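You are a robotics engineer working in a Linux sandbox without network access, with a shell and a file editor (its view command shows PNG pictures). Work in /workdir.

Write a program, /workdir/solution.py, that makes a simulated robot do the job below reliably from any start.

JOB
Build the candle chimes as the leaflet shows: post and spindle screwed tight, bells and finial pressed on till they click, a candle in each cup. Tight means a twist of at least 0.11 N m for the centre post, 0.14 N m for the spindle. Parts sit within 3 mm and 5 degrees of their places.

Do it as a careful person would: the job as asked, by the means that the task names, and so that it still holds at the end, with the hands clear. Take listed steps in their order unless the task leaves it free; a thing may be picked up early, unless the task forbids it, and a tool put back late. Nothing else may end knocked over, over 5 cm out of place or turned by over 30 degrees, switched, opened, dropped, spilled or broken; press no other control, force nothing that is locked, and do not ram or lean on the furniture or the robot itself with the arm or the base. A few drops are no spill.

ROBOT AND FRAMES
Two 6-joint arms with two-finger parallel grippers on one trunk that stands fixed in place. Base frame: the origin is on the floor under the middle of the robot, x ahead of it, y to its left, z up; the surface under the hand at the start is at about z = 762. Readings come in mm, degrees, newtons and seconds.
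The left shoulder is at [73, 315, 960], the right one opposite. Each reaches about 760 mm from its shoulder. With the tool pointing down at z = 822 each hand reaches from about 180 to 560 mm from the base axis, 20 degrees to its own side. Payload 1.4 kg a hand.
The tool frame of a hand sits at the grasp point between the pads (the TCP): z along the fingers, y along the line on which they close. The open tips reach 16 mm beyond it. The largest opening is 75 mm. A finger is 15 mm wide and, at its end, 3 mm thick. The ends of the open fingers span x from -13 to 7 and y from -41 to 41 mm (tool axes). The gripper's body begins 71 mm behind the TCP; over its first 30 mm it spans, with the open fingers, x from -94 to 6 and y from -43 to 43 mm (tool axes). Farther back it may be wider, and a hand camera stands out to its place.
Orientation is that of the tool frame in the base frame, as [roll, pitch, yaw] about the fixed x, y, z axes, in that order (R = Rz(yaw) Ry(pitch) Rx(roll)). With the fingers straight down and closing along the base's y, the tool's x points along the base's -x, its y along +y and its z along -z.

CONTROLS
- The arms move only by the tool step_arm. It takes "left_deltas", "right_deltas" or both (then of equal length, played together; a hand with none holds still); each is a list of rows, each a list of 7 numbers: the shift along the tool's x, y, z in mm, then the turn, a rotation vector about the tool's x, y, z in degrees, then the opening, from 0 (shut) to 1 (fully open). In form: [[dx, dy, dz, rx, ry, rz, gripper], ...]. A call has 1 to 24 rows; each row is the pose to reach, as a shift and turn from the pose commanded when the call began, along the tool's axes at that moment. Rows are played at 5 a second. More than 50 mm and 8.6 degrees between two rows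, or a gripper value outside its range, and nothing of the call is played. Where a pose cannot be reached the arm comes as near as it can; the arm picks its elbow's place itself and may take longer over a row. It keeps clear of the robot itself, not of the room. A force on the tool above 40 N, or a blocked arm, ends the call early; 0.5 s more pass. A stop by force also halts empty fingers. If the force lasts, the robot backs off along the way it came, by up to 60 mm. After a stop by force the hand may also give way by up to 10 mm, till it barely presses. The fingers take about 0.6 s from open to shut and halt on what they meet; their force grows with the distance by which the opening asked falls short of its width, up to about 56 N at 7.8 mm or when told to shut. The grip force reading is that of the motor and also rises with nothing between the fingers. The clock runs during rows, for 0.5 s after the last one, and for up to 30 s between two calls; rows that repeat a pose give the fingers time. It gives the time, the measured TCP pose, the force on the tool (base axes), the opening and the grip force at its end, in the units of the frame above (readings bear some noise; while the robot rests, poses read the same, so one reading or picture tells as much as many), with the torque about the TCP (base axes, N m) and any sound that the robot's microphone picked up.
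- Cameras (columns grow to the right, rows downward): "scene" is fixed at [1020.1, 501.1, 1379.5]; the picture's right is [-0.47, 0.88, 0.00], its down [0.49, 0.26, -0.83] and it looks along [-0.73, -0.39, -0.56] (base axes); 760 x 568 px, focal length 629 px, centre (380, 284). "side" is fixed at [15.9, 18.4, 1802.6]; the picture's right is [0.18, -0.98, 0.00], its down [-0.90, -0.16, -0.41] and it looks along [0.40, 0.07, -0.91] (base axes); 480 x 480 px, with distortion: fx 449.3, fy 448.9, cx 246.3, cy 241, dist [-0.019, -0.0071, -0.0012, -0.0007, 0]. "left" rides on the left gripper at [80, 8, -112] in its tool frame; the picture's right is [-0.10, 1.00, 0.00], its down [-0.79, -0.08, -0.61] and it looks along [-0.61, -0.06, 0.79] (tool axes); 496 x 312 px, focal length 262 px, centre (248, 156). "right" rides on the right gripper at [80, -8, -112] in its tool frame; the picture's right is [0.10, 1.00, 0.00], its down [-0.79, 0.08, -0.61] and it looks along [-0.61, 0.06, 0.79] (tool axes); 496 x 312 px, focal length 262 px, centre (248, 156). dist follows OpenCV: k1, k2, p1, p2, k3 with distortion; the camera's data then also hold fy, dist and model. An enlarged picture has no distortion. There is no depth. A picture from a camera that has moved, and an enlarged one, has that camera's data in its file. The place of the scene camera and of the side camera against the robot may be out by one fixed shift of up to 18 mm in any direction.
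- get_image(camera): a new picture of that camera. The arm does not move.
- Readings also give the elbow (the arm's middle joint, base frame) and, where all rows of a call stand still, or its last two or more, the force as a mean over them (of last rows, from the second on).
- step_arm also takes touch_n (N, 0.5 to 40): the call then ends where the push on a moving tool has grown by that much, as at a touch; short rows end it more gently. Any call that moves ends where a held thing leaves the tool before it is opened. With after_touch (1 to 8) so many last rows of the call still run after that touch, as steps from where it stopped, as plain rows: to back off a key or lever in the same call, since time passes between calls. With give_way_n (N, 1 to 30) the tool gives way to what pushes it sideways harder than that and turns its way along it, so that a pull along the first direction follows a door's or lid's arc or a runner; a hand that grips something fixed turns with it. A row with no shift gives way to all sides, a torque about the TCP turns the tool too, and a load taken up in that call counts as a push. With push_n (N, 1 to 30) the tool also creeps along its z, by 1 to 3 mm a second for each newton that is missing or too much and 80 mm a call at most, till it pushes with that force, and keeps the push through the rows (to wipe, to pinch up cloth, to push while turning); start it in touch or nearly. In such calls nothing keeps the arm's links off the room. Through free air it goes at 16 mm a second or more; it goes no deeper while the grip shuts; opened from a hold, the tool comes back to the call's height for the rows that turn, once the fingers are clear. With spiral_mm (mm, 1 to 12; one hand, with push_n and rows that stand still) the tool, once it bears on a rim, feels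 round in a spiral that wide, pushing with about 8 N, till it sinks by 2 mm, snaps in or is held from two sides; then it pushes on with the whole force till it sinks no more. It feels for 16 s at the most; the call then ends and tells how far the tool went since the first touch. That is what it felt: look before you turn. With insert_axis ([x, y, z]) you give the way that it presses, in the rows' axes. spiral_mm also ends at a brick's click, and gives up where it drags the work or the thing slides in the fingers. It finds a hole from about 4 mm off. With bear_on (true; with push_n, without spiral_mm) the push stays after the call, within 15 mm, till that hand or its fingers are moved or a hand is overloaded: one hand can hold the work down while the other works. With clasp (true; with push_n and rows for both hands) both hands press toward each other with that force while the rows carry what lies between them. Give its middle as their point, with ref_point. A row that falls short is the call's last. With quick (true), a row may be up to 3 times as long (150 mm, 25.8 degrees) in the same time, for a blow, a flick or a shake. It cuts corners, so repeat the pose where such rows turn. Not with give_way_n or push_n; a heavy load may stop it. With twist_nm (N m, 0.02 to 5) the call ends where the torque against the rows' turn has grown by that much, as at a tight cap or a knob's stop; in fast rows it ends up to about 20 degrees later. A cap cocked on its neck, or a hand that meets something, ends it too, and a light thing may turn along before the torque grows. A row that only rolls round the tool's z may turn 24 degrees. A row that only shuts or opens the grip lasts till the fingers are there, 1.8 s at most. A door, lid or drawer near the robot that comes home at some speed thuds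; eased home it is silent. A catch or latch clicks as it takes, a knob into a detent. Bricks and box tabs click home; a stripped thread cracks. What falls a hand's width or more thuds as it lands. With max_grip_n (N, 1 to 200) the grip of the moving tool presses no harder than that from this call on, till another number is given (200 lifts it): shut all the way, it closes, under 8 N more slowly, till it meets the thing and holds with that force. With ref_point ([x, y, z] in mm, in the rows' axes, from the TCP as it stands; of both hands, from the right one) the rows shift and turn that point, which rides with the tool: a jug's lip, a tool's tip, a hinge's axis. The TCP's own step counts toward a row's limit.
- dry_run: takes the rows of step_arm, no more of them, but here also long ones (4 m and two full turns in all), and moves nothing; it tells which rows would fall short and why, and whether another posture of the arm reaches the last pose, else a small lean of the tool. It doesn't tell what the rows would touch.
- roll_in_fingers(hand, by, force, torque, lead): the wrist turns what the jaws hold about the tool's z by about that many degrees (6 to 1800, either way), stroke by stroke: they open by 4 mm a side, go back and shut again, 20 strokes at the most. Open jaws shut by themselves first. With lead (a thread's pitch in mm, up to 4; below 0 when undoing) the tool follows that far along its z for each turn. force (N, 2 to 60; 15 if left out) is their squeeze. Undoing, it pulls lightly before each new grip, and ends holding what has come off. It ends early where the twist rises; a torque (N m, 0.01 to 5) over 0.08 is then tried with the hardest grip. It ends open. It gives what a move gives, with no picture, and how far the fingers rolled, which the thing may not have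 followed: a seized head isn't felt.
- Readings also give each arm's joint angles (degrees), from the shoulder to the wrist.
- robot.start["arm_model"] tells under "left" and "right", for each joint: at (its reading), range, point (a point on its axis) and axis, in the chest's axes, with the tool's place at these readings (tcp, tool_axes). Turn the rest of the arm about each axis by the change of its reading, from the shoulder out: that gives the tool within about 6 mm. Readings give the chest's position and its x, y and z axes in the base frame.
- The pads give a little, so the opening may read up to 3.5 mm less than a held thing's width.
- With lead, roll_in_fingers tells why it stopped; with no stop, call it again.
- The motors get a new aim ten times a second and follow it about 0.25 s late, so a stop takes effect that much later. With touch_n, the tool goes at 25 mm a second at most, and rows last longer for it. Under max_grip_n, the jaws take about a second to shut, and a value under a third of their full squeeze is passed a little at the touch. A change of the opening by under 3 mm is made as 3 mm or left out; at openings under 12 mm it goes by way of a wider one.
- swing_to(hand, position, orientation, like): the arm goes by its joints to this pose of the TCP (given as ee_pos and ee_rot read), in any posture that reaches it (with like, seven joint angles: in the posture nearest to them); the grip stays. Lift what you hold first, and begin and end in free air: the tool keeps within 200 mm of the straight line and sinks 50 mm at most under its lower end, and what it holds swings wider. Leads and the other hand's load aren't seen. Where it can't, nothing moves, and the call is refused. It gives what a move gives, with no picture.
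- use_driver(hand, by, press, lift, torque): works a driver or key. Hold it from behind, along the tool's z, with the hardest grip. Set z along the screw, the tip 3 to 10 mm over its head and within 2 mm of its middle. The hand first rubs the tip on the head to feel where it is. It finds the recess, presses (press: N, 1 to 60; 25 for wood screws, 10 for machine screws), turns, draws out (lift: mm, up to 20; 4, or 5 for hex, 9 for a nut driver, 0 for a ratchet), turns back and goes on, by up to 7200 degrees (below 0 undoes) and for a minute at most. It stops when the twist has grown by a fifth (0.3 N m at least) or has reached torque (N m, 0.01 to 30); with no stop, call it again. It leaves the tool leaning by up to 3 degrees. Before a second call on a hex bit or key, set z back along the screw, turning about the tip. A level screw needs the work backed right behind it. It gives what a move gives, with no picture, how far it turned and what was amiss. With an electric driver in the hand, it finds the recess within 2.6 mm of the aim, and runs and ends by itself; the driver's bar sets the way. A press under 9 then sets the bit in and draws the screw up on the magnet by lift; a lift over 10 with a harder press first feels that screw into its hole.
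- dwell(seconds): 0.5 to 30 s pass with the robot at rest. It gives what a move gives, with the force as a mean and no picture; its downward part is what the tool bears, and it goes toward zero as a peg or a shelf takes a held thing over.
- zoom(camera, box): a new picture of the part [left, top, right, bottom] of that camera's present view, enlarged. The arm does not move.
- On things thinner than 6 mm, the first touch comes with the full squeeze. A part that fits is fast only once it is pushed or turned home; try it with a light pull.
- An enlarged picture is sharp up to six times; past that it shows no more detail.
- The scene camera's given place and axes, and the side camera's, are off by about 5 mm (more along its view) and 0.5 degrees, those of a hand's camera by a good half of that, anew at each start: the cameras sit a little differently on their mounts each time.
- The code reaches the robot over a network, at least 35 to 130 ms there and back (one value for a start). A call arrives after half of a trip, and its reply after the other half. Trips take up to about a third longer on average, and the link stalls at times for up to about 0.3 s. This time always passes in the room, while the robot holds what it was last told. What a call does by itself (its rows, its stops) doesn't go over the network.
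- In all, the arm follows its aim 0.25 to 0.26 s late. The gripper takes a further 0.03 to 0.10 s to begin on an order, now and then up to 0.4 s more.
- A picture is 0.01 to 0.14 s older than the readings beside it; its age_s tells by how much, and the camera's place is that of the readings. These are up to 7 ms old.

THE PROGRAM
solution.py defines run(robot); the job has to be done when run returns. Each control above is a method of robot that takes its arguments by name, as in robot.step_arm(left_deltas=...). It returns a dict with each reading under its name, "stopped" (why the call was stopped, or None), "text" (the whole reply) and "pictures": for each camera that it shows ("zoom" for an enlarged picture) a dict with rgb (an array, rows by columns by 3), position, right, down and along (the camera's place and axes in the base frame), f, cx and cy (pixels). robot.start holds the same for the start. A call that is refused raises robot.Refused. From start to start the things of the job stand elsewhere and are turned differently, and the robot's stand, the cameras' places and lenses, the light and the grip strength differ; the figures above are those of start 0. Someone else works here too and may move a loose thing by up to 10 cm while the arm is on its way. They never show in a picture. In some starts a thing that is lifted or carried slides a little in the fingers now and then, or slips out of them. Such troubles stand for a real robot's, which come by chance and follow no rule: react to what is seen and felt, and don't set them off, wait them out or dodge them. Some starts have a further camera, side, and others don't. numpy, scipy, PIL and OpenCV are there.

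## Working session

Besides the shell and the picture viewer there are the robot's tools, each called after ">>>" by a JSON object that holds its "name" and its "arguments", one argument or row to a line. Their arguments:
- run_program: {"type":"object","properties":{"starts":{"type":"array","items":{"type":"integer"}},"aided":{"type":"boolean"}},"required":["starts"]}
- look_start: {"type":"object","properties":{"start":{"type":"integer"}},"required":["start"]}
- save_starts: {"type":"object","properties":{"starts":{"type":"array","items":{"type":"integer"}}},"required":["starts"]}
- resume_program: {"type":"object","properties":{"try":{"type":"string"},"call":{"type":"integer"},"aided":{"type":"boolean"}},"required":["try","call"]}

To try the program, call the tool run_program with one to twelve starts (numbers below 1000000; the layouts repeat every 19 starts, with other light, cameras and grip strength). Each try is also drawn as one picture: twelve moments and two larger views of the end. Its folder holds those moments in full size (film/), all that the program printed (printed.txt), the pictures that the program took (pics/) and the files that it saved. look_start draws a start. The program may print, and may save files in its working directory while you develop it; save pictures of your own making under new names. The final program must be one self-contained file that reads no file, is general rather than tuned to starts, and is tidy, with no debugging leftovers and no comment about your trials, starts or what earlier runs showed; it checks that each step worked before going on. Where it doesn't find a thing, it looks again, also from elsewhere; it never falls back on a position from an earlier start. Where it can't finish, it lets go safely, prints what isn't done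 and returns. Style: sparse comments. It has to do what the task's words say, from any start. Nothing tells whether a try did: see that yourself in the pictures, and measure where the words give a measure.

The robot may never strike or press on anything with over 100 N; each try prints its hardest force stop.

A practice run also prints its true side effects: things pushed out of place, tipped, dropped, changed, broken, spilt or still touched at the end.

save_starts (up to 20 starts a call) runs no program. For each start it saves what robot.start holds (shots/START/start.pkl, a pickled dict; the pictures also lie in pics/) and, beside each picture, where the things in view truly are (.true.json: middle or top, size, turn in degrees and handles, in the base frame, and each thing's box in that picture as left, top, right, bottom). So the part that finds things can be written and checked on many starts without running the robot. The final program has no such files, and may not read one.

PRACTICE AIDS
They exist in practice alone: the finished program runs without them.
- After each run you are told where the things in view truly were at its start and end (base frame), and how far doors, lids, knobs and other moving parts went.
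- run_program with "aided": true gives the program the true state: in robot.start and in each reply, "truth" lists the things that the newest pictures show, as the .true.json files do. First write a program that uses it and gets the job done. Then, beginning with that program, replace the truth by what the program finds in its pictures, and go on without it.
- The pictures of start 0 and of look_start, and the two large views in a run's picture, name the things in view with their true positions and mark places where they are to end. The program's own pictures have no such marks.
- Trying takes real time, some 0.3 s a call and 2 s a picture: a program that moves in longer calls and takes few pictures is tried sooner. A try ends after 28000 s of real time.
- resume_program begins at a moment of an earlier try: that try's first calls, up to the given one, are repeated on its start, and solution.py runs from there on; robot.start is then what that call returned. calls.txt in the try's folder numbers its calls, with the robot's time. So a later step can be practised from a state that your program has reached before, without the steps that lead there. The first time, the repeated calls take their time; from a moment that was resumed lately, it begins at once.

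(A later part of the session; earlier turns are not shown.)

```bash
cd /workdir && cat src/belief.py src/sight.py
```

```text
class Node:
    """A pose relative to its parent. Its six errors are a shift (mm) and a turn (rad) in the parent's axes."""

    def __init__(self, T, parent=None, shape=None, name=""):
        self.T, self.parent, self.shape, self.name, self.slot = T.copy(), parent, shape, name, None

    def world(self):
        return self.T if self.parent is None else self.parent.world() @ self.T

    def chain(self):
        return [self] + ([] if self.parent is None else self.parent.chain())

    def middle(self):
        return apply(self.world(), (self.shape.corners.min(0) + self.shape.corners.max(0)) / 2)

    def nudge(self, x):
        self.T = pose(self.T[:3, 3] + x[:3], rot(x[3:]) @ self.T[:3, :3])

    def twists(self):
        """How each error moves the node: velocity at the origin and turn, in base axes."""
        R = np.eye(3) if self.parent is None else self.parent.world()[:3, :3]
        return np.block([[R, skew(self.world()[:3, 3]) @ R], [0 * R, R]])


def doubt(shift, turn):
    return np.diag(np.r_[np.ones(3) * shift, np.radians(np.ones(3) * turn)] ** 2)


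def at_frame(T):
    """Turns a twist in base axes into the shift and turn of the frame T, in its own axes."""
    R = T[:3, :3].T
    return np.block([[R, -R @ skew(T[:3, 3])], [0 * R, R]])


class Belief:
    """One Gaussian over the poses of the cameras, the arms and the parts."""

    def __init__(self):
        self.nodes, self.P = [], np.zeros((0, 0))

    def add(self, node, cov):
        node.slot = slice(len(self.P), len(self.P) + 6)
        self.nodes.append(node)
        self.P = np.pad(self.P, (0, 6))
        self.P[node.slot, node.slot] = cov
        return node

    def save(self):
        return self.P.copy(), [dict(vars(n)) for n in self.nodes]

    def restore(self, saved):
        self.P = saved[0].copy()
        for node, state in zip(self.nodes, saved[1]):
            vars(node).update(state)

    def relative(self, a, b=None):
        """How all errors move a against b."""
        M = np.zeros((6, len(self.P)))
        for end, sign in ((a, 1), (b, -1)):
            for node in end.chain() if end else []:
                if node.slot is not None:
                    M[:, node.slot] += sign * node.twists()
        return M

    def spread(self, a, b, T):
        M = at_frame(T) @ self.relative(a, b)
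        return M @ self.P @ M.T

    def shift(self, x):
        for node in self.nodes:
            if x[node.slot].any():
                node.nudge(x[node.slot])

    def measure(self, M, error, sigma):
        K = self.P @ M.T @ np.linalg.inv(M @ self.P @ M.T + np.diag(np.square(sigma)))
        self.shift(K @ error)
        self.P = self.P - K @ M @ self.P
        self.P = (self.P + self.P.T) / 2

    def loosen(self, node, cov, T=None):
        """Add doubt, given at the frame T (the node's own if left out)."""
        A = np.linalg.inv(at_frame(node.world() if T is None else T) @ node.twists())
        self.P[node.slot, node.slot] += A @ cov @ A.T

    def fade(self, node, keep, cov):
        self.P[node.slot] *= keep
        self.P[:, node.slot] *= keep
        self.P[node.slot, node.slot] += (1 - keep ** 2) * cov

    def put(self, node, T, cov, parent=None):
        node.T, node.parent = T.copy(), parent
        self.fade(node, 0.0, cov)

    def hand_over(self, node, parent):
        M, T = self.relative(node, parent), node.world()
        node.T, node.parent = T if parent is None else inv(parent.world()) @ T, parent
        F = np.eye(len(self.P))
        F[node.slot] = np.linalg.solve(node.twists(), M)
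        self.P = F @ self.P @ F.T

    def tie(self, node, other, T, sigma):
        """Take it as measured that the node is at T in the other's frame, in those of T's axes that have a sigma."""
        sigma = np.array(sigma, float) * np.r_[1, 1, 1, np.radians([1, 1, 1])]
        aim = T if other is None else other.world() @ T
        off = inv(aim) @ node.world()
        rows = np.isfinite(sigma)
        error = -np.r_[off[:3, 3], rotvec(off[:3, :3])]
        frame = pose(node.world()[:3, 3], aim[:3, :3])
        self.measure((at_frame(frame) @ self.relative(node, other))[rows], error[rows], sigma[rows])
def tints(rgb):
    """How much each pixel looks like brass, like wax, and dark."""
    r, g, b = np.moveaxis(rgb.astype(np.float32), -1, 0)
    top = np.maximum(np.maximum(r, g), b)
    return np.stack([(np.minimum(r, g) - b) / (top + 25), (r - 1.25 * g + 0.25 * b) / (top + 25) * 0.6,
                     -np.log(top + 20) * 0.35], -1)


class View:
    """A picture, tied to the node of its camera (axes: right, down, along)."""

    def __init__(self, picture, camera):
        self.camera, self.rgb = camera, np.asarray(picture["rgb"])
        self.f, self.centre = float(picture["f"]), np.array([picture["cx"], picture["cy"]]) - 0.5
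        self.size = np.array(self.rgb.shape[1::-1])
        soft = cv2.GaussianBlur(self.rgb.astype(np.float32), (0, 0), 0.7)
        self.colour = np.sqrt(soft + 8) * 8
        self.tint = tints(soft)

    def pixels(self, points):
        p = apply(inv(self.camera.world()), points)
        return p[..., :2] / np.maximum(p[..., 2:], 1.0) * self.f + self.centre, p[..., 2]

    def ray(self, uv):
        d = (np.asarray(uv, float) - self.centre) / self.f
        return np.concatenate([d, np.ones_like(d[..., :1])], -1) @ self.camera.world()[:3, :3].T

    def eye(self):
        return self.camera.world()[:3, 3]

    def at_height(self, uv, z):
        d = self.ray(uv)
        return self.eye() + d * (z - self.eye()[2]) / np.minimum(d[..., 2:], -1e-6)

    def inside(self, uv, margin=0):
        return np.all((uv >= margin) & (uv <= self.size - 1 - margin), axis=-1)


def blocked(bodies, a, b, shrink=0.15):
    bits = np.zeros(len(a), int)
    for body in bodies:
        T = inv(body.world())
        bits |= body.shape.hits(apply(T, a), apply(T, b), shrink)
    return bits


class Trace:
    """The visible edge points of one body in one view, and the picture's edges across them."""

    def __init__(self, view, body, bodies, spacing=5.0, most=420):
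        self.view, self.body = view, body
        T, eye = body.world(), view.eye()
        self.scale = view.f / max(np.linalg.norm(apply(T, body.shape.corners.mean(0)) - eye), 40.0)
        rows = body.shape.edges(apply(inv(T), eye), max(spacing / self.scale, 0.8))
        uv, depth = view.pixels(apply(T, rows[:, :3]))
        rows = rows[view.inside(uv, 3) & (depth > 30)]
        rows = rows[np.linspace(0, len(rows) - 1, min(len(rows), 3 * most)).astype(int)]
        p = apply(T, rows[:, :3])
        back = (eye - p) / np.linalg.norm(eye - p, axis=1)[:, None]
        across = np.cross(back, rows[:, 3:6] @ T[:3, :3].T)
        steep = np.linalg.norm(across, axis=1)
        across /= np.maximum(steep, 1e-9)[:, None]
        outward = ((rows[:, 6:9] @ T[:3, :3].T) * across).sum(1)
        across *= np.where(outward < 0, -1, 1)[:, None]
        keep = steep > 0.15 * np.linalg.norm(rows[:, 3:6], axis=1)
        keep &= blocked(bodies, p + back * (0.8 + rows[:, 9:10]), eye - back * 24) == 0
        keep = np.flatnonzero(keep)
        keep = keep[np.linspace(0, len(keep) - 1, min(len(keep), most)).astype(int)]
        rows, p, back, across = rows[keep], p[keep], back[keep], across[keep]
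        self.local, self.stuff = rows[:, :3], rows[:, 10].astype(int)
        beside = p + across * max(0.7, 3.0 / self.scale)
        behind = blocked(bodies, beside - back * 400, beside + back * 25)
        self.outer = np.any(rows[:, 6:9] != 0, axis=1) & ((behind >> self.stuff) & 1 == 0)
        self.uv = view.pixels(p)[0]
        along = view.pixels(p + np.cross(across, back) * 0.2)[0] - self.uv
        normal = along[:, ::-1] * [1, -1] / np.maximum(np.linalg.norm(along, axis=1), 1e-9)[:, None]
        flip = (normal * (view.pixels(p + across * 0.2)[0] - self.uv)).sum(1) < 0
        self.normal = np.where(flip[:, None], -normal, normal)

    def scan(self, reach):
        """The strength of an edge of the expected kind at each offset along each normal."""
        steps = np.arange(-reach - 5, reach + 6, dtype=np.float32)
        side = self.normal[:, ::-1] * [1, -1]
        colour = tint = 0
        for s in (-1.3, 0.0, 1.3):
            at = ((self.uv + s * side)[:, None] + steps[None, :, None] * self.normal[:, None]).astype(np.float32)
            colour = colour + cv2.remap(self.view.colour, at, None, cv2.INTER_LINEAR, None, cv2.BORDER_REPLICATE) / 3
            tint = tint + cv2.remap(self.view.tint, at, None, cv2.INTER_LINEAR, None, cv2.BORDER_REPLICATE) / 3
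        jump = np.linalg.norm(colour[:, 6:-4] - colour[:, 4:-6], axis=2)
        channel = np.select([self.stuff == WAX, self.stuff == DARK], [1, 2], 0)
        tint = np.take_along_axis(tint, channel[:, None, None], 2)[..., 0]
        drop = (tint[:, 1:-9] + tint[:, 3:-7] - tint[:, 7:-3] - tint[:, 9:-1]) / 2
        tinted = self.outer & (self.stuff != STEEL) & (self.stuff != PAPER)
        kind = np.where(tinted[:, None], 0.15 + 0.85 * np.clip(drop / 0.13, -0.15, 1), 0.6)
        return jump, kind * jump / (jump + 7.0)

    def match(self, reach, count=4):
        jump, strength = self.scan(reach)
        left, mid, right = jump[:, :-2], jump[:, 1:-1], jump[:, 2:]
        peak = np.where((mid >= left) & (mid > right) & (mid > 2.2), strength[:, 1:-1], 0)
        steps = np.arange(1 - reach, reach)
        order = np.argsort(-peak * (1 - 0.5 * np.abs(steps) / reach), axis=1)[:, :count]
        fine = 0.5 * (left - right) / np.minimum(left - 2 * mid + right, -1e-6)
        self.found = steps[order] + np.take_along_axis(fine, order, 1).clip(-0.5, 0.5)
        self.strength = np.take_along_axis(peak, order, 1)

    def offsets(self):
        uv = self.view.pixels(apply(self.body.world(), self.local))[0]
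        return self.found - ((uv - self.uv) * self.normal).sum(1)[:, None]

    def pull(self, sigma):
        gap = self.offsets()
        w = self.strength * np.exp(-0.5 * (gap / sigma) ** 2)
        sharp = w * self.strength
        return (sharp * gap).sum(1) / (sharp.sum(1) + 1e-9), w.sum(1) / (w.sum(1) + 0.12) * self.strength.max(1)

    def rates(self):
        """How the offsets change with a twist of the body."""
        p = apply(self.body.world(), self.local)
        C = self.view.camera.world()
        c = apply(inv(C), p)
        g = np.c_[self.normal, -(self.normal * c[:, :2]).sum(1) / c[:, 2]] * (self.view.f / c[:, 2:])
        rate = g @ C[:3, :3].T
        return np.c_[rate, np.cross(p, rate)]

    def agreement(self):
        """For each point, how well the picture bears it out (0 to 1)."""
        tolerance = max(1.1, 0.35 * self.scale)
        best = np.where(self.outer & (self.stuff != STEEL) & (self.stuff != PAPER), 0.55, 0.25)
        return (np.exp(-0.5 * (self.offsets() / tolerance) ** 2) * np.minimum(self.strength / best[:, None], 1)).max(1)

    def support(self):
        w = np.where(self.outer, 1.0, 0.35)
        return float(self.agreement() @ w / w.sum())

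    def evidence(self, sigma_mm):
        """Normal equations for the body's twist, allowing for blurred edges and a model that is slightly off."""
        sigma = max(1.0, sigma_mm * self.scale)
        offset, w = self.pull(sigma)
        w = w * min(1.0, 60 / len(w)) / (0.5 * sigma + 0.4) ** 2
        J = np.c_[self.rates(), self.outer]
        H, g = J.T @ (J * w[:, None]), J.T @ (w * offset)
        size = np.ptp(self.local, axis=0).max() + 5
        A = np.linalg.inv(at_frame(pose(apply(self.body.world(), self.local.mean(0)))))
        slack = np.zeros((7, 7))
        slack[:6, :6], slack[6, 6] = A @ doubt(0.15, 18 / size) @ A.T, 0.3 + (0.15 * self.scale) ** 2
        K = np.linalg.inv(np.eye(7) + H @ slack)
        return (K @ H)[:6, :6], (K @ g)[:6]


def slide(belief, trace, cov):
    """Search for the shift in the picture that lays the edges best, and take it as a rough measurement."""
    view, body = trace.view, trace.body
    reach = int(np.clip(3.2 * np.sqrt(np.linalg.eigvalsh(cov)[1]), 6, 150))
    stride = max(1, reach // 24)
    grid = np.arange(-(reach // stride), reach // stride + 1) * stride
    shifts = np.stack(np.meshgrid(grid, grid), -1).reshape(-1, 2)
    span = int(reach * 1.42) + 1
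    strength = maximum_filter1d(trace.scan(span)[1], 2 * max(stride, int(0.5 * trace.scale)) + 1, axis=1)
    w = np.where(trace.outer, 1.0, 0.35)
    score = strength[np.arange(len(w))[None], np.round(shifts @ trace.normal.T).astype(int) + span] @ w / w.sum()
    score -= 0.008 * ((shifts @ np.linalg.inv(cov + np.eye(2) * 4)) * shifts).sum(1)
    belief.measure(pixel_rates(belief, view, body, trace.local.mean(0)), shifts[score.argmax()],
                   np.full(2, stride + 0.8 * trace.scale))


def pixel_rates(belief, view, body, local):
    p, C = apply(body.world(), local), view.camera.world()
    x, y, z = apply(inv(C), p)
    rate = np.array([[1, 0, -x / z], [0, 1, -y / z]]) * view.f / z @ C[:3, :3].T
    return np.c_[rate, np.cross(p, rate)] @ belief.relative(body, view.camera)


def register(belief, view, body, bodies):
    """Fit a body to a picture and update the belief. Gives the last trace, or None if too little is in view."""
    trace = Trace(view, body, bodies, most=220)
    if len(trace.uv) < 14:
        return None
    M = pixel_rates(belief, view, body, trace.local.mean(0))
    cov = M @ belief.P @ M.T
    if np.trace(cov) > (1.2 * trace.scale) ** 2:
        slide(belief, trace, cov)
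    J = trace.rates() @ belief.relative(body, view.camera)
    reach = np.sqrt(np.percentile(((J @ belief.P) * J).sum(1), 90)) / trace.scale
    x = np.zeros(len(belief.P))
    for sigma in [s for s in (6.0, 3.5, 2.0, 1.2) if s < 1.5 * reach] + [0.7, 0.4, 0.25]:
        trace = Trace(view, body, bodies)
        if len(trace.uv) < 10:
            return None
        trace.match(int(np.clip(2.8 * sigma * trace.scale, 5, 70)))
        M = belief.relative(body, view.camera)
        PM = belief.P @ M.T
        for _ in range(3):
            H, g = trace.evidence(sigma)
            gain = PM @ np.linalg.inv(np.eye(6) + H @ M @ PM)
            step = gain @ (g + H @ M @ x) - x
            belief.shift(step)
            x += step
    belief.P = belief.P - gain @ H @ PM.T
    belief.P = (belief.P + belief.P.T) / 2
    trace.surprise = float(np.sqrt(max(0.0, M @ x @ np.linalg.solve(M @ PM + np.eye(6) * 1e-12, M @ x))))
    return trace
```

```bash
cd /workdir && cat src/arm.py src/cell.py
```

```text
class Linkage:
    """Six joints: a yaw, three parallel pitches, and a wrist yaw whose axis meets that of the roll."""

    def __init__(self, model):
        real = [0, 1, 3, 4, 5, 6]
        self.at, self.limits = np.radians(np.array(model["at"])[real]), np.radians(np.array(model["range"])[real])
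        self.origin = np.array(model["point"][0], float)
        self.points = np.array(model["point"])[real] - self.origin
        self.axes = np.array([unit(a) for a in np.array(model["axis"])[real]])
        self.home = pose(np.array(model["tcp"]) - self.origin,
                         Rotation.from_matrix(np.array(model["tool_axes"]).T).as_matrix())
        self.wrist = self.points[5] + self.axes[5] * ((self.points[4] - self.points[5]) @ self.axes[5])

    def frames(self, q):
        """How each link has moved from its place in the model."""
        T, out = np.eye(4), []
        for point, axis, turn in zip(self.points, self.axes, q - self.at):
            R = rot(axis * turn)
            T = T @ pose(point - R @ point, R)
            out.append(T)
        return out

    def forward(self, q):
        return self.frames(q)[-1] @ self.home

    def inverse(self, T):
        q = self.closed_form(T)
        return None if q is None else self.closed_form(shifted(T, T[:3, 3] - self.forward(q)[:3, 3]))

    def closed_form(self, T):
        p, a = self.points, self.axes
        D = T @ inv(self.home)
        yaw = angle_about(a[0], p[1], apply(D, self.wrist))
        D = pose(R=rot(-a[0] * yaw)) @ D
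        roll_axis = D[:3, :3] @ a[5]
        wrist_axis = unit(np.cross(a[1], roll_axis)) * np.sign(np.cross(a[1], a[5]) @ a[4])
        pitch = angle_about(a[1], a[4], wrist_axis)
        aim = apply(D, self.wrist) + rot(a[1] * pitch) @ (p[3] - self.wrist) - p[1]
        upper, fore = p[2] - p[1], p[3] - p[2]
        cos = (aim @ aim - upper @ upper - fore @ fore) / (2 * np.linalg.norm(upper) * np.linalg.norm(fore))
        if abs(cos) > 1:
            return None
        bent = angle_about(a[1], upper, fore)
        elbow = np.sign(bent) * np.arccos(cos) - bent
        shoulder = angle_about(a[1], upper + rot(a[1] * elbow) @ fore, aim)
        swing = angle_about(wrist_axis, rot(a[1] * pitch) @ a[5], roll_axis)
        rest = (rot(a[1] * pitch) @ rot(a[4] * swing)).T @ D[:3, :3]
        turns = np.array([yaw, shoulder, elbow, pitch - shoulder - elbow, swing, angle_about(a[5], a[4], rest @ a[4])])
        return wrap(self.at + turns, 2 * np.pi)

    def slack(self, q):
        """Degrees left to the nearest joint limit, or to a stretched elbow or wrist."""
        limits = np.degrees(self.limits)
        low = np.maximum(limits[:, 0], [-150, -80, 14, -90, 22, -120])
        high = np.minimum(limits[:, 1], [150, 120, 168, 90, 158, 120])
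        return float(np.minimum(np.degrees(q) - low, high - np.degrees(q)).min())


class Joints(Node):
    """The tool's pose by the joint readings; its six errors are those of the joints."""

    def __init__(self, linkage, parent):
        super().__init__(np.eye(4), parent)
        self.linkage, self.offsets, self.q = linkage, np.zeros(6), linkage.at
        self.nudge(np.zeros(6))

    def nudge(self, x):
        self.offsets = self.offsets + x
        self.links = self.linkage.frames(self.q + self.offsets)
        self.T = self.links[-1] @ self.linkage.home

    def twists(self):
        frames = [self.parent.world() @ F for F in self.links]
        axes = np.array([F[:3, :3] @ a for F, a in zip(frames, self.linkage.axes)])
        points = np.array([apply(F, p) for F, p in zip(frames, self.linkage.points)])
        return np.vstack([np.cross(points, axes).T, axes.T])


def picture_pose(picture):
    axes = np.c_[picture["right"], picture["down"], picture["along"]]
    return pose(picture["position"], Rotation.from_matrix(axes).as_matrix())


class Arm:
    STROKE = 75.0
    PLAY = doubt(1.3, 0.45)
    STIFFNESS = np.array([80, 80, 80, 10, 10, 10]) * 1000.0
    FRICTION = np.radians([0.1, 0.3, 0.35, 0.45, 0.2, 0.15])

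    def __init__(self, side, start, belief):
        self.name, self.belief, self.held, self.grip = side, belief, None, 1.0
        self.sign = 1 if side == "left" else -1
        self.linkage = Linkage(start["arm_model"][side])
        self.mount = pose(self.linkage.origin + start["chest position"])
        self.shoulder = belief.add(Node(self.mount), doubt(2.5, 0.7))
        self.joints = belief.add(Joints(self.linkage, self.shoulder), np.diag(np.radians([2, 2, 2.5, 3, 3, 3]) ** 2))
        self.hand = belief.add(Node(np.eye(4), self.joints, make_palm(8 * self.sign), side + " hand"), self.PLAY)
        self.fingers = [Node(np.eye(4), self.hand, make_finger(s), "finger") for s in (1, -1)]
        p, a = self.linkage.points, self.linkage.axes
        motor = p[4] + unit(p[4] - self.linkage.wrist) * 25
        self.links = {k: Node(np.eye(4), self.shoulder, make_link(start, end, a[1], width), "link")
                      for k, start, end, width in ((1, p[1], p[2], 42), (2, p[2], p[3], 46), (3, self.linkage.wrist, motor, 38))}
        self.read(start)
        self.aimed, self.lead = self.q, np.zeros(6)
        belief.fade(self.hand, 0.0, self.PLAY)
        self.camera = belief.add(Node(inv(self.reading) @ picture_pose(start["pictures"][side]), self.hand, name=side),
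                                 doubt(2.7, 0.35))

    def read(self, reply):
        name = self.name
        self.reading = pose(reply[name + "_ee_pos"], Rotation.from_euler("xyz", reply[name + "_ee_rot"], degrees=True).as_matrix())
        self.opening, self.force = reply[name + "_opening"], np.array(reply[name + "_contact_force"], float)
        self.torque, self.squeeze = np.array(reply[name + "_wrist_torque"], float), reply[name + "_gripper_force"]
        q = self.linkage.inverse(inv(self.mount) @ self.reading)
        if q is None:
            q = np.radians(np.delete(reply[name + "_joint angles"], 2))
        travel = np.degrees(np.abs(q - self.joints.q))
        self.joints.q = q
        self.joints.nudge(np.zeros(6))
        if travel.max() > 0.15:
            keep = float(np.exp(-0.02 - travel.sum() / 150))
            self.hand.T = blend(np.eye(4), self.hand.T, keep)
            self.belief.fade(self.hand, keep, self.PLAY)
            self.belief.P[self.joints.slot, self.joints.slot] += np.diag(np.radians(0.25) ** 2 * travel / 60)
        for finger, s in zip(self.fingers, (1, -1)):
            finger.T = pose([0, s * self.opening / 2, 0])
        for k, link in self.links.items():
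            link.T = self.joints.links[k]

    @property
    def q(self):
        return self.joints.q

    def bodies(self):
        return [self.hand, *self.fingers, *self.links.values()]

    def tool(self, q=None):
        """Where the tool truly is, or would be at the readings q."""
        if q is None:
            return self.hand.world()
        return self.shoulder.T @ self.linkage.forward(q + self.joints.offsets) @ self.hand.T

    def solve(self, T, slack=0.0):
        q = self.linkage.inverse(inv(self.shoulder.T) @ T @ inv(self.hand.T))
        if q is None or self.linkage.slack(q - self.joints.offsets) < slack:
            return None
        return q - self.joints.offsets

    def rates(self, point):
        """How each joint shifts this point and turns the tool."""
        J = self.joints.twists()
        return np.vstack([J[:3] - skew(point) @ J[3:], J[3:]])

    def bend(self, point, newtons):
        """How far the soft joints must be aimed past their places to push straight down at this point."""
        return -newtons * self.rates(point)[2] / self.STIFFNESS

    def effort(self, point):
        """The force (N) and torque (N m) that the motors exert at this point, their friction included."""
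        return np.linalg.solve(self.rates(point).T, self.STIFFNESS * (self.aimed - self.q)) / [1, 1, 1, 1000, 1000, 1000]

    def clearance(self, q, opening, cloud, load=None, floor=0.0):
        """The least distance from the arm, and from a load (a shape and its pose in the hand), to the cloud or table."""
        frames = [self.shoulder.T @ F for F in self.linkage.frames(q + self.joints.offsets)]
        T = frames[-1] @ self.linkage.home @ self.hand.T
        solids = [(finger.shape, T @ pose([0, s * opening / 2, 0])) for finger, s in zip(self.fingers, (1, -1))]
        solids += [(self.hand.shape, T), (self.links[3].shape, frames[3]), (self.links[2].shape, frames[2])]
        if load:
            solids.append((load[0], T @ load[1]))
        return min(min(shape.distance(apply(inv(F), cloud)), apply(F, shape.corners)[:, 2].min() - TABLE - floor)
                   for shape, F in solids)
class Trouble(Exception):
    pass


class Cell:
    """The robot, what is believed about the table, and moving and looking among it."""

    def __init__(self, robot):
        self.robot, self.belief, self.shapes = robot, Belief(), make_shapes()
        self.random = np.random.default_rng(0)
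        self.arms = [Arm(side, robot.start, self.belief) for side in ("left", "right")]
        self.cameras = {arm.name: arm.camera for arm in self.arms}
        self.frames = {}
        for name, picture in robot.start["pictures"].items():
            if name not in self.cameras:
                self.cameras[name] = self.belief.add(Node(picture_pose(picture), name=name), doubt(10, 0.6))
            self.frames[name] = View(picture, self.cameras[name])
        self.fixed = [name for name in self.cameras if name not in ("left", "right")]
        self.stand = Node(np.eye(4), None, Shape(20).box((-80, -440, 780), (146, 440, 858), DARK, False)
                          .box((-40, -40, 858), (40, 40, 1500), DARK, False), "stand")
        self.things, self.reply = [], robot.start

    def other(self, arm):
        return self.arms[1 - self.arms.index(arm)]

    def bodies(self):
        return self.things + [self.stand] + [body for arm in self.arms for body in arm.bodies()]

    def cloud(self, arm, without=(), alone=False):
        bodies = self.things + [self.stand] + ([] if alone else self.other(arm).bodies())
        return np.vstack([apply(b.world(), b.shape.cloud) for b in bodies if b is not arm.held and b not in without])

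    def call(self, name, **arguments):
        reply = getattr(self.robot, name)(**{k: v for k, v in arguments.items() if v is not None})
        if "left_ee_pos" in reply:
            self.reply = reply
            for arm in self.arms:
                arm.read(reply)
        return reply

    def command(self, arm, aims, **options):
        """Aim the motors at these joint angles, a row each."""
        poses, last = [], arm.aimed
        for q in aims:
            count = int(max(np.divide(gap(arm.linkage.forward(last), arm.linkage.forward(q)), (47, 8.4))) * 1.01) + 1
            poses += [(p, arm.linkage.forward(p)) for p in np.linspace(last, q, count + 1)[1:]]
            last = q
        while poses:
            rows, here = [], inv(arm.linkage.forward(arm.aimed))
            for q, T in poses[:24]:
                turn = np.degrees(rotvec((here @ T)[:3, :3]))
                if np.linalg.norm(turn) > 174:
                    break
                rows.append([*map(float, (here @ T)[:3, 3]), *map(float, turn), arm.grip])
            reply = self.call("step_arm", **{arm.name + "_deltas": rows}, **options)
            arm.aimed, poses = poses[len(rows) - 1][0], poses[len(rows):]
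            if reply["stopped"] or "out of reach" in reply["text"]:
                self.slacken(arm)
                return reply["stopped"] or "out of reach"
        return None

    def slacken(self, arm):
        """Make the commanded pose the measured one, as a stop at a touch does."""
        for _ in range(4):
            if "now the measured one" in self.reply["text"]:
                break
            rows = [[*map(float, arm.reading[2, :3] * rise), 0.0, 0.0, 0.0, arm.grip] for rise in (2, 4, 6, 3, 0)]
            self.call("step_arm", **{arm.name + "_deltas": rows}, touch_n=0.5)
        arm.aimed, arm.lead = arm.q, np.zeros(6)

    def play(self, arm, path, rest=1, bend=0.0, **options):
        """Go through these joint readings, aiming past them by what friction holds back. Gives why it stopped short."""
        far = np.clip(np.abs(np.degrees(path[-1] - arm.q)) / 3, 0, 1)
        lead = (1 - far) * arm.lead + far * arm.FRICTION * np.sign(path[-1] - ([arm.q] + path)[-min(len(path), 5) - 1])
        old = arm.aimed - arm.q
        aims = [q + old + (lead + bend - old) * min(1, (k + 1) / min(len(path), 3)) for k, q in enumerate(path)]
        stop = self.command(arm, aims + aims[-1:] * rest, **options)
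        if not stop and not np.any(bend):
            arm.lead = np.clip((lead + arm.aimed - arm.q) / 2, -0.016, 0.016)
        return stop

    def straight(self, arm, A, B, step=30.0, turn=7.0, slack=0.0):
        """Joint readings along a straight line of the tool, or None if it leaves the arm's reach."""
        distance, angle = gap(A, B)
        count = int(max(distance / step, angle / turn)) + 1
        path = [arm.solve(blend(A, B, (k + 1) / count), slack) for k in range(count)]
        return None if any(q is None for q in path) else path

    def line(self, arm, T, step=30.0, turn=7.0, **options):
        path = self.straight(arm, arm.tool(), T, step, turn, slack=-4.0)
        if path is None:
            raise Trouble("out of reach")
        return self.play(arm, path, **options)

    def settle(self, arm, T, within=0.8, tries=4):
        for _ in range(tries):
            distance, angle = gap(arm.tool(), T)
            if distance < within and angle < 0.7 * within:
                break
            if self.line(arm, T, step=8, touch_n=18 if distance > 6 else None):
                break

    def jaws(self, arm, width, rest=1, **options):
        arm.grip = float(np.clip(width / Arm.STROKE, 0, 1))
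        self.command(arm, [arm.aimed] * rest, **options)

    def load(self, arm):
        if arm.held is None:
            return None
        low, high = arm.held.shape.corners.min(0), arm.held.shape.corners.max(0)
        return Shape(99).box(low, high, DARK, False), arm.held.T

    def between(self, arm, a, b, step):
        """Readings from a to b, so close that no part of the hand goes much farther than step between them."""
        distance = np.abs(b - a) @ [420, 420, 380, 240, 170, 110]
        count = int(0.75 * distance / step) + 1
        return [a + (b - a) * (k + 1) / count for k in range(count)]

    def route(self, arm, goal, margin):
        """Corners of a way in joint space that keeps the margin, or what its ends allow of it."""
        cloud, load, start = self.cloud(arm), self.load(arm), arm.q
        ends = [(arm.tool(q), arm.clearance(q, arm.opening, cloud, load)) for q in (start, goal)]

        def free(q):
            T = arm.tool(q)
            need = min(margin, *(room - 1.5 + 0.12 * max(0.0, sum(gap(T, end)) - 15) for end, room in ends))
            return arm.clearance(q, arm.opening, cloud, load) >= need

        def clear(a, b):
            path = self.between(arm, a, b, 14)
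            return all(free(path[k]) for k in self.random.permutation(len(path)))

        if clear(start, goal):
            return [start, goal]
        trees = [[(start, None)], [(goal, None)]]
        spread = np.radians([18, 18, 22, 30, 12, 25])
        for attempt in range(700):
            grown, far = trees[attempt % 2], trees[1 - attempt % 2]
            seed = grown[self.random.integers(len(grown))][0]
            if attempt < 12 or self.random.random() < 0.3:
                q = arm.solve(shifted(arm.tool(seed), self.random.normal([-10, 0, 55], [25, 25, 30])), 4)
            else:
                q = seed + (far[0][0] - seed) * self.random.random() * 0.6 + self.random.normal(0, spread) * self.random.random()
            if q is None or arm.linkage.slack(q) < 4 or not free(q):
                continue
            near = min(grown, key=lambda n: np.abs(n[0] - q).sum())
            if not clear(near[0], q):
                continue
            grown.append((q, near))
            for link in sorted(far, key=lambda n: np.abs(n[0] - q).sum())[:2]:
                if clear(q, link[0]):
                    corners = (ancestors(grown[-1])[::-1] + ancestors(link))[::1 if grown is trees[0] else -1]
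                    k = 0
                    while k < len(corners) - 2:
                        if clear(corners[k], corners[k + 2]):
                            del corners[k + 1]
                        else:
                            k += 1
                    return corners
        return None

    def travel(self, arm, goal, margin=24.0):
        corners = self.route(arm, goal, margin) or self.route(arm, goal, margin / 2)
        if corners is None:
            raise Trouble("no free way")
        path = []
        for a, b in zip(corners[:-1], corners[1:]):
            fine = self.between(arm, a, b, 3)
            poses, last = [arm.linkage.forward(q) for q in fine], arm.linkage.forward(a)
            for k, q in enumerate(fine):
                ease = min(1.0, 0.45 + min(k, len(fine) - k) / 35)
                if k == len(fine) - 1 or max(np.divide(gap(last, poses[k + 1]), (42, 7.8))) > ease:
                    path.append(q)
                    last = poses[k]
        if self.play(arm, path):
            raise Trouble("the arm was stopped on its way")

    def shoot(self, camera, bodies=None, margin=8.0):
        """A picture, enlarged to these bodies with a margin in mm; None if they are out of view."""
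        frame = self.frames[camera]
        if bodies is None:
            return View(self.call("get_image", camera=camera)["pictures"][camera], frame.camera)
        uv, depth = frame.pixels(np.vstack([apply(b.world(), b.shape.corners) for b in bodies]))
        if depth.min() < 20 or frame.inside(uv).mean() < 0.2:
            return None
        M = pixel_rates(self.belief, frame, bodies[0], bodies[0].shape.corners.mean(0))
        pad = margin * frame.f / depth.mean() + 2.5 * np.sqrt(np.diag(M @ self.belief.P @ M.T))
        low, high = np.maximum(uv.min(0) - pad, 0), np.minimum(uv.max(0) + pad, frame.size)
        half = frame.size * np.clip(((high - low) / frame.size).max(), 1 / 6, 1) / 2
        middle = np.clip((low + high) / 2, half, frame.size - half)
        box = [*map(float, middle - half), *map(float, middle + half)]
        return View(self.call("zoom", camera=camera, box=box)["pictures"]["zoom"], frame.camera)

    def seen_share(self, camera, body):
        """The share of the body's surface that nothing else hides from the camera."""
        frame = self.frames[camera]
        points = apply(body.world(), body.shape.cloud[::len(body.shape.cloud) // 60 + 1])
        uv, depth = frame.pixels(points)
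        back = (frame.eye() - points) / np.linalg.norm(frame.eye() - points, axis=1)[:, None]
        hidden = blocked([b for b in self.bodies() if b is not body], points + back, frame.eye() - back * 24)
        return float(np.mean(frame.inside(uv, 4) & (depth > 30) & (hidden == 0)))

    def match(self, view, body, least=0.45):
        """Fit a body to a picture, and keep the result only if the picture bears it out. Gives its support."""
        saved = self.belief.save()
        trace = register(self.belief, view, body, self.bodies())
        if trace is None or trace.support() < least or trace.surprise > 6.5:
            self.belief.restore(saved)
            return None if trace is None else 0.0
        return trace.support()

    def look(self, camera, bodies, also=()):
        """Measure the bodies, and others that happen to be in the picture. Gives the support of each."""
        view = self.shoot(camera, bodies)
        if view is None:
            return [None] * len(bodies)
        for arm in self.arms:
            if arm.name == camera:
                for finger in arm.fingers:
                    self.match(view, finger, 0.6)
        support = {body: self.match(view, body) for body in sorted(bodies, key=lambda b: -len(b.shape.cloud))}
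        for body in also if any(support.values()) else []:
            if body not in bodies and body.name not in ("leaflet", "rack"):
                self.match(view, body, 0.55)
        return [support[body] for body in bodies]


def ancestors(node):
    return [node[0]] + (ancestors(node[1]) if node[1] else [])
```

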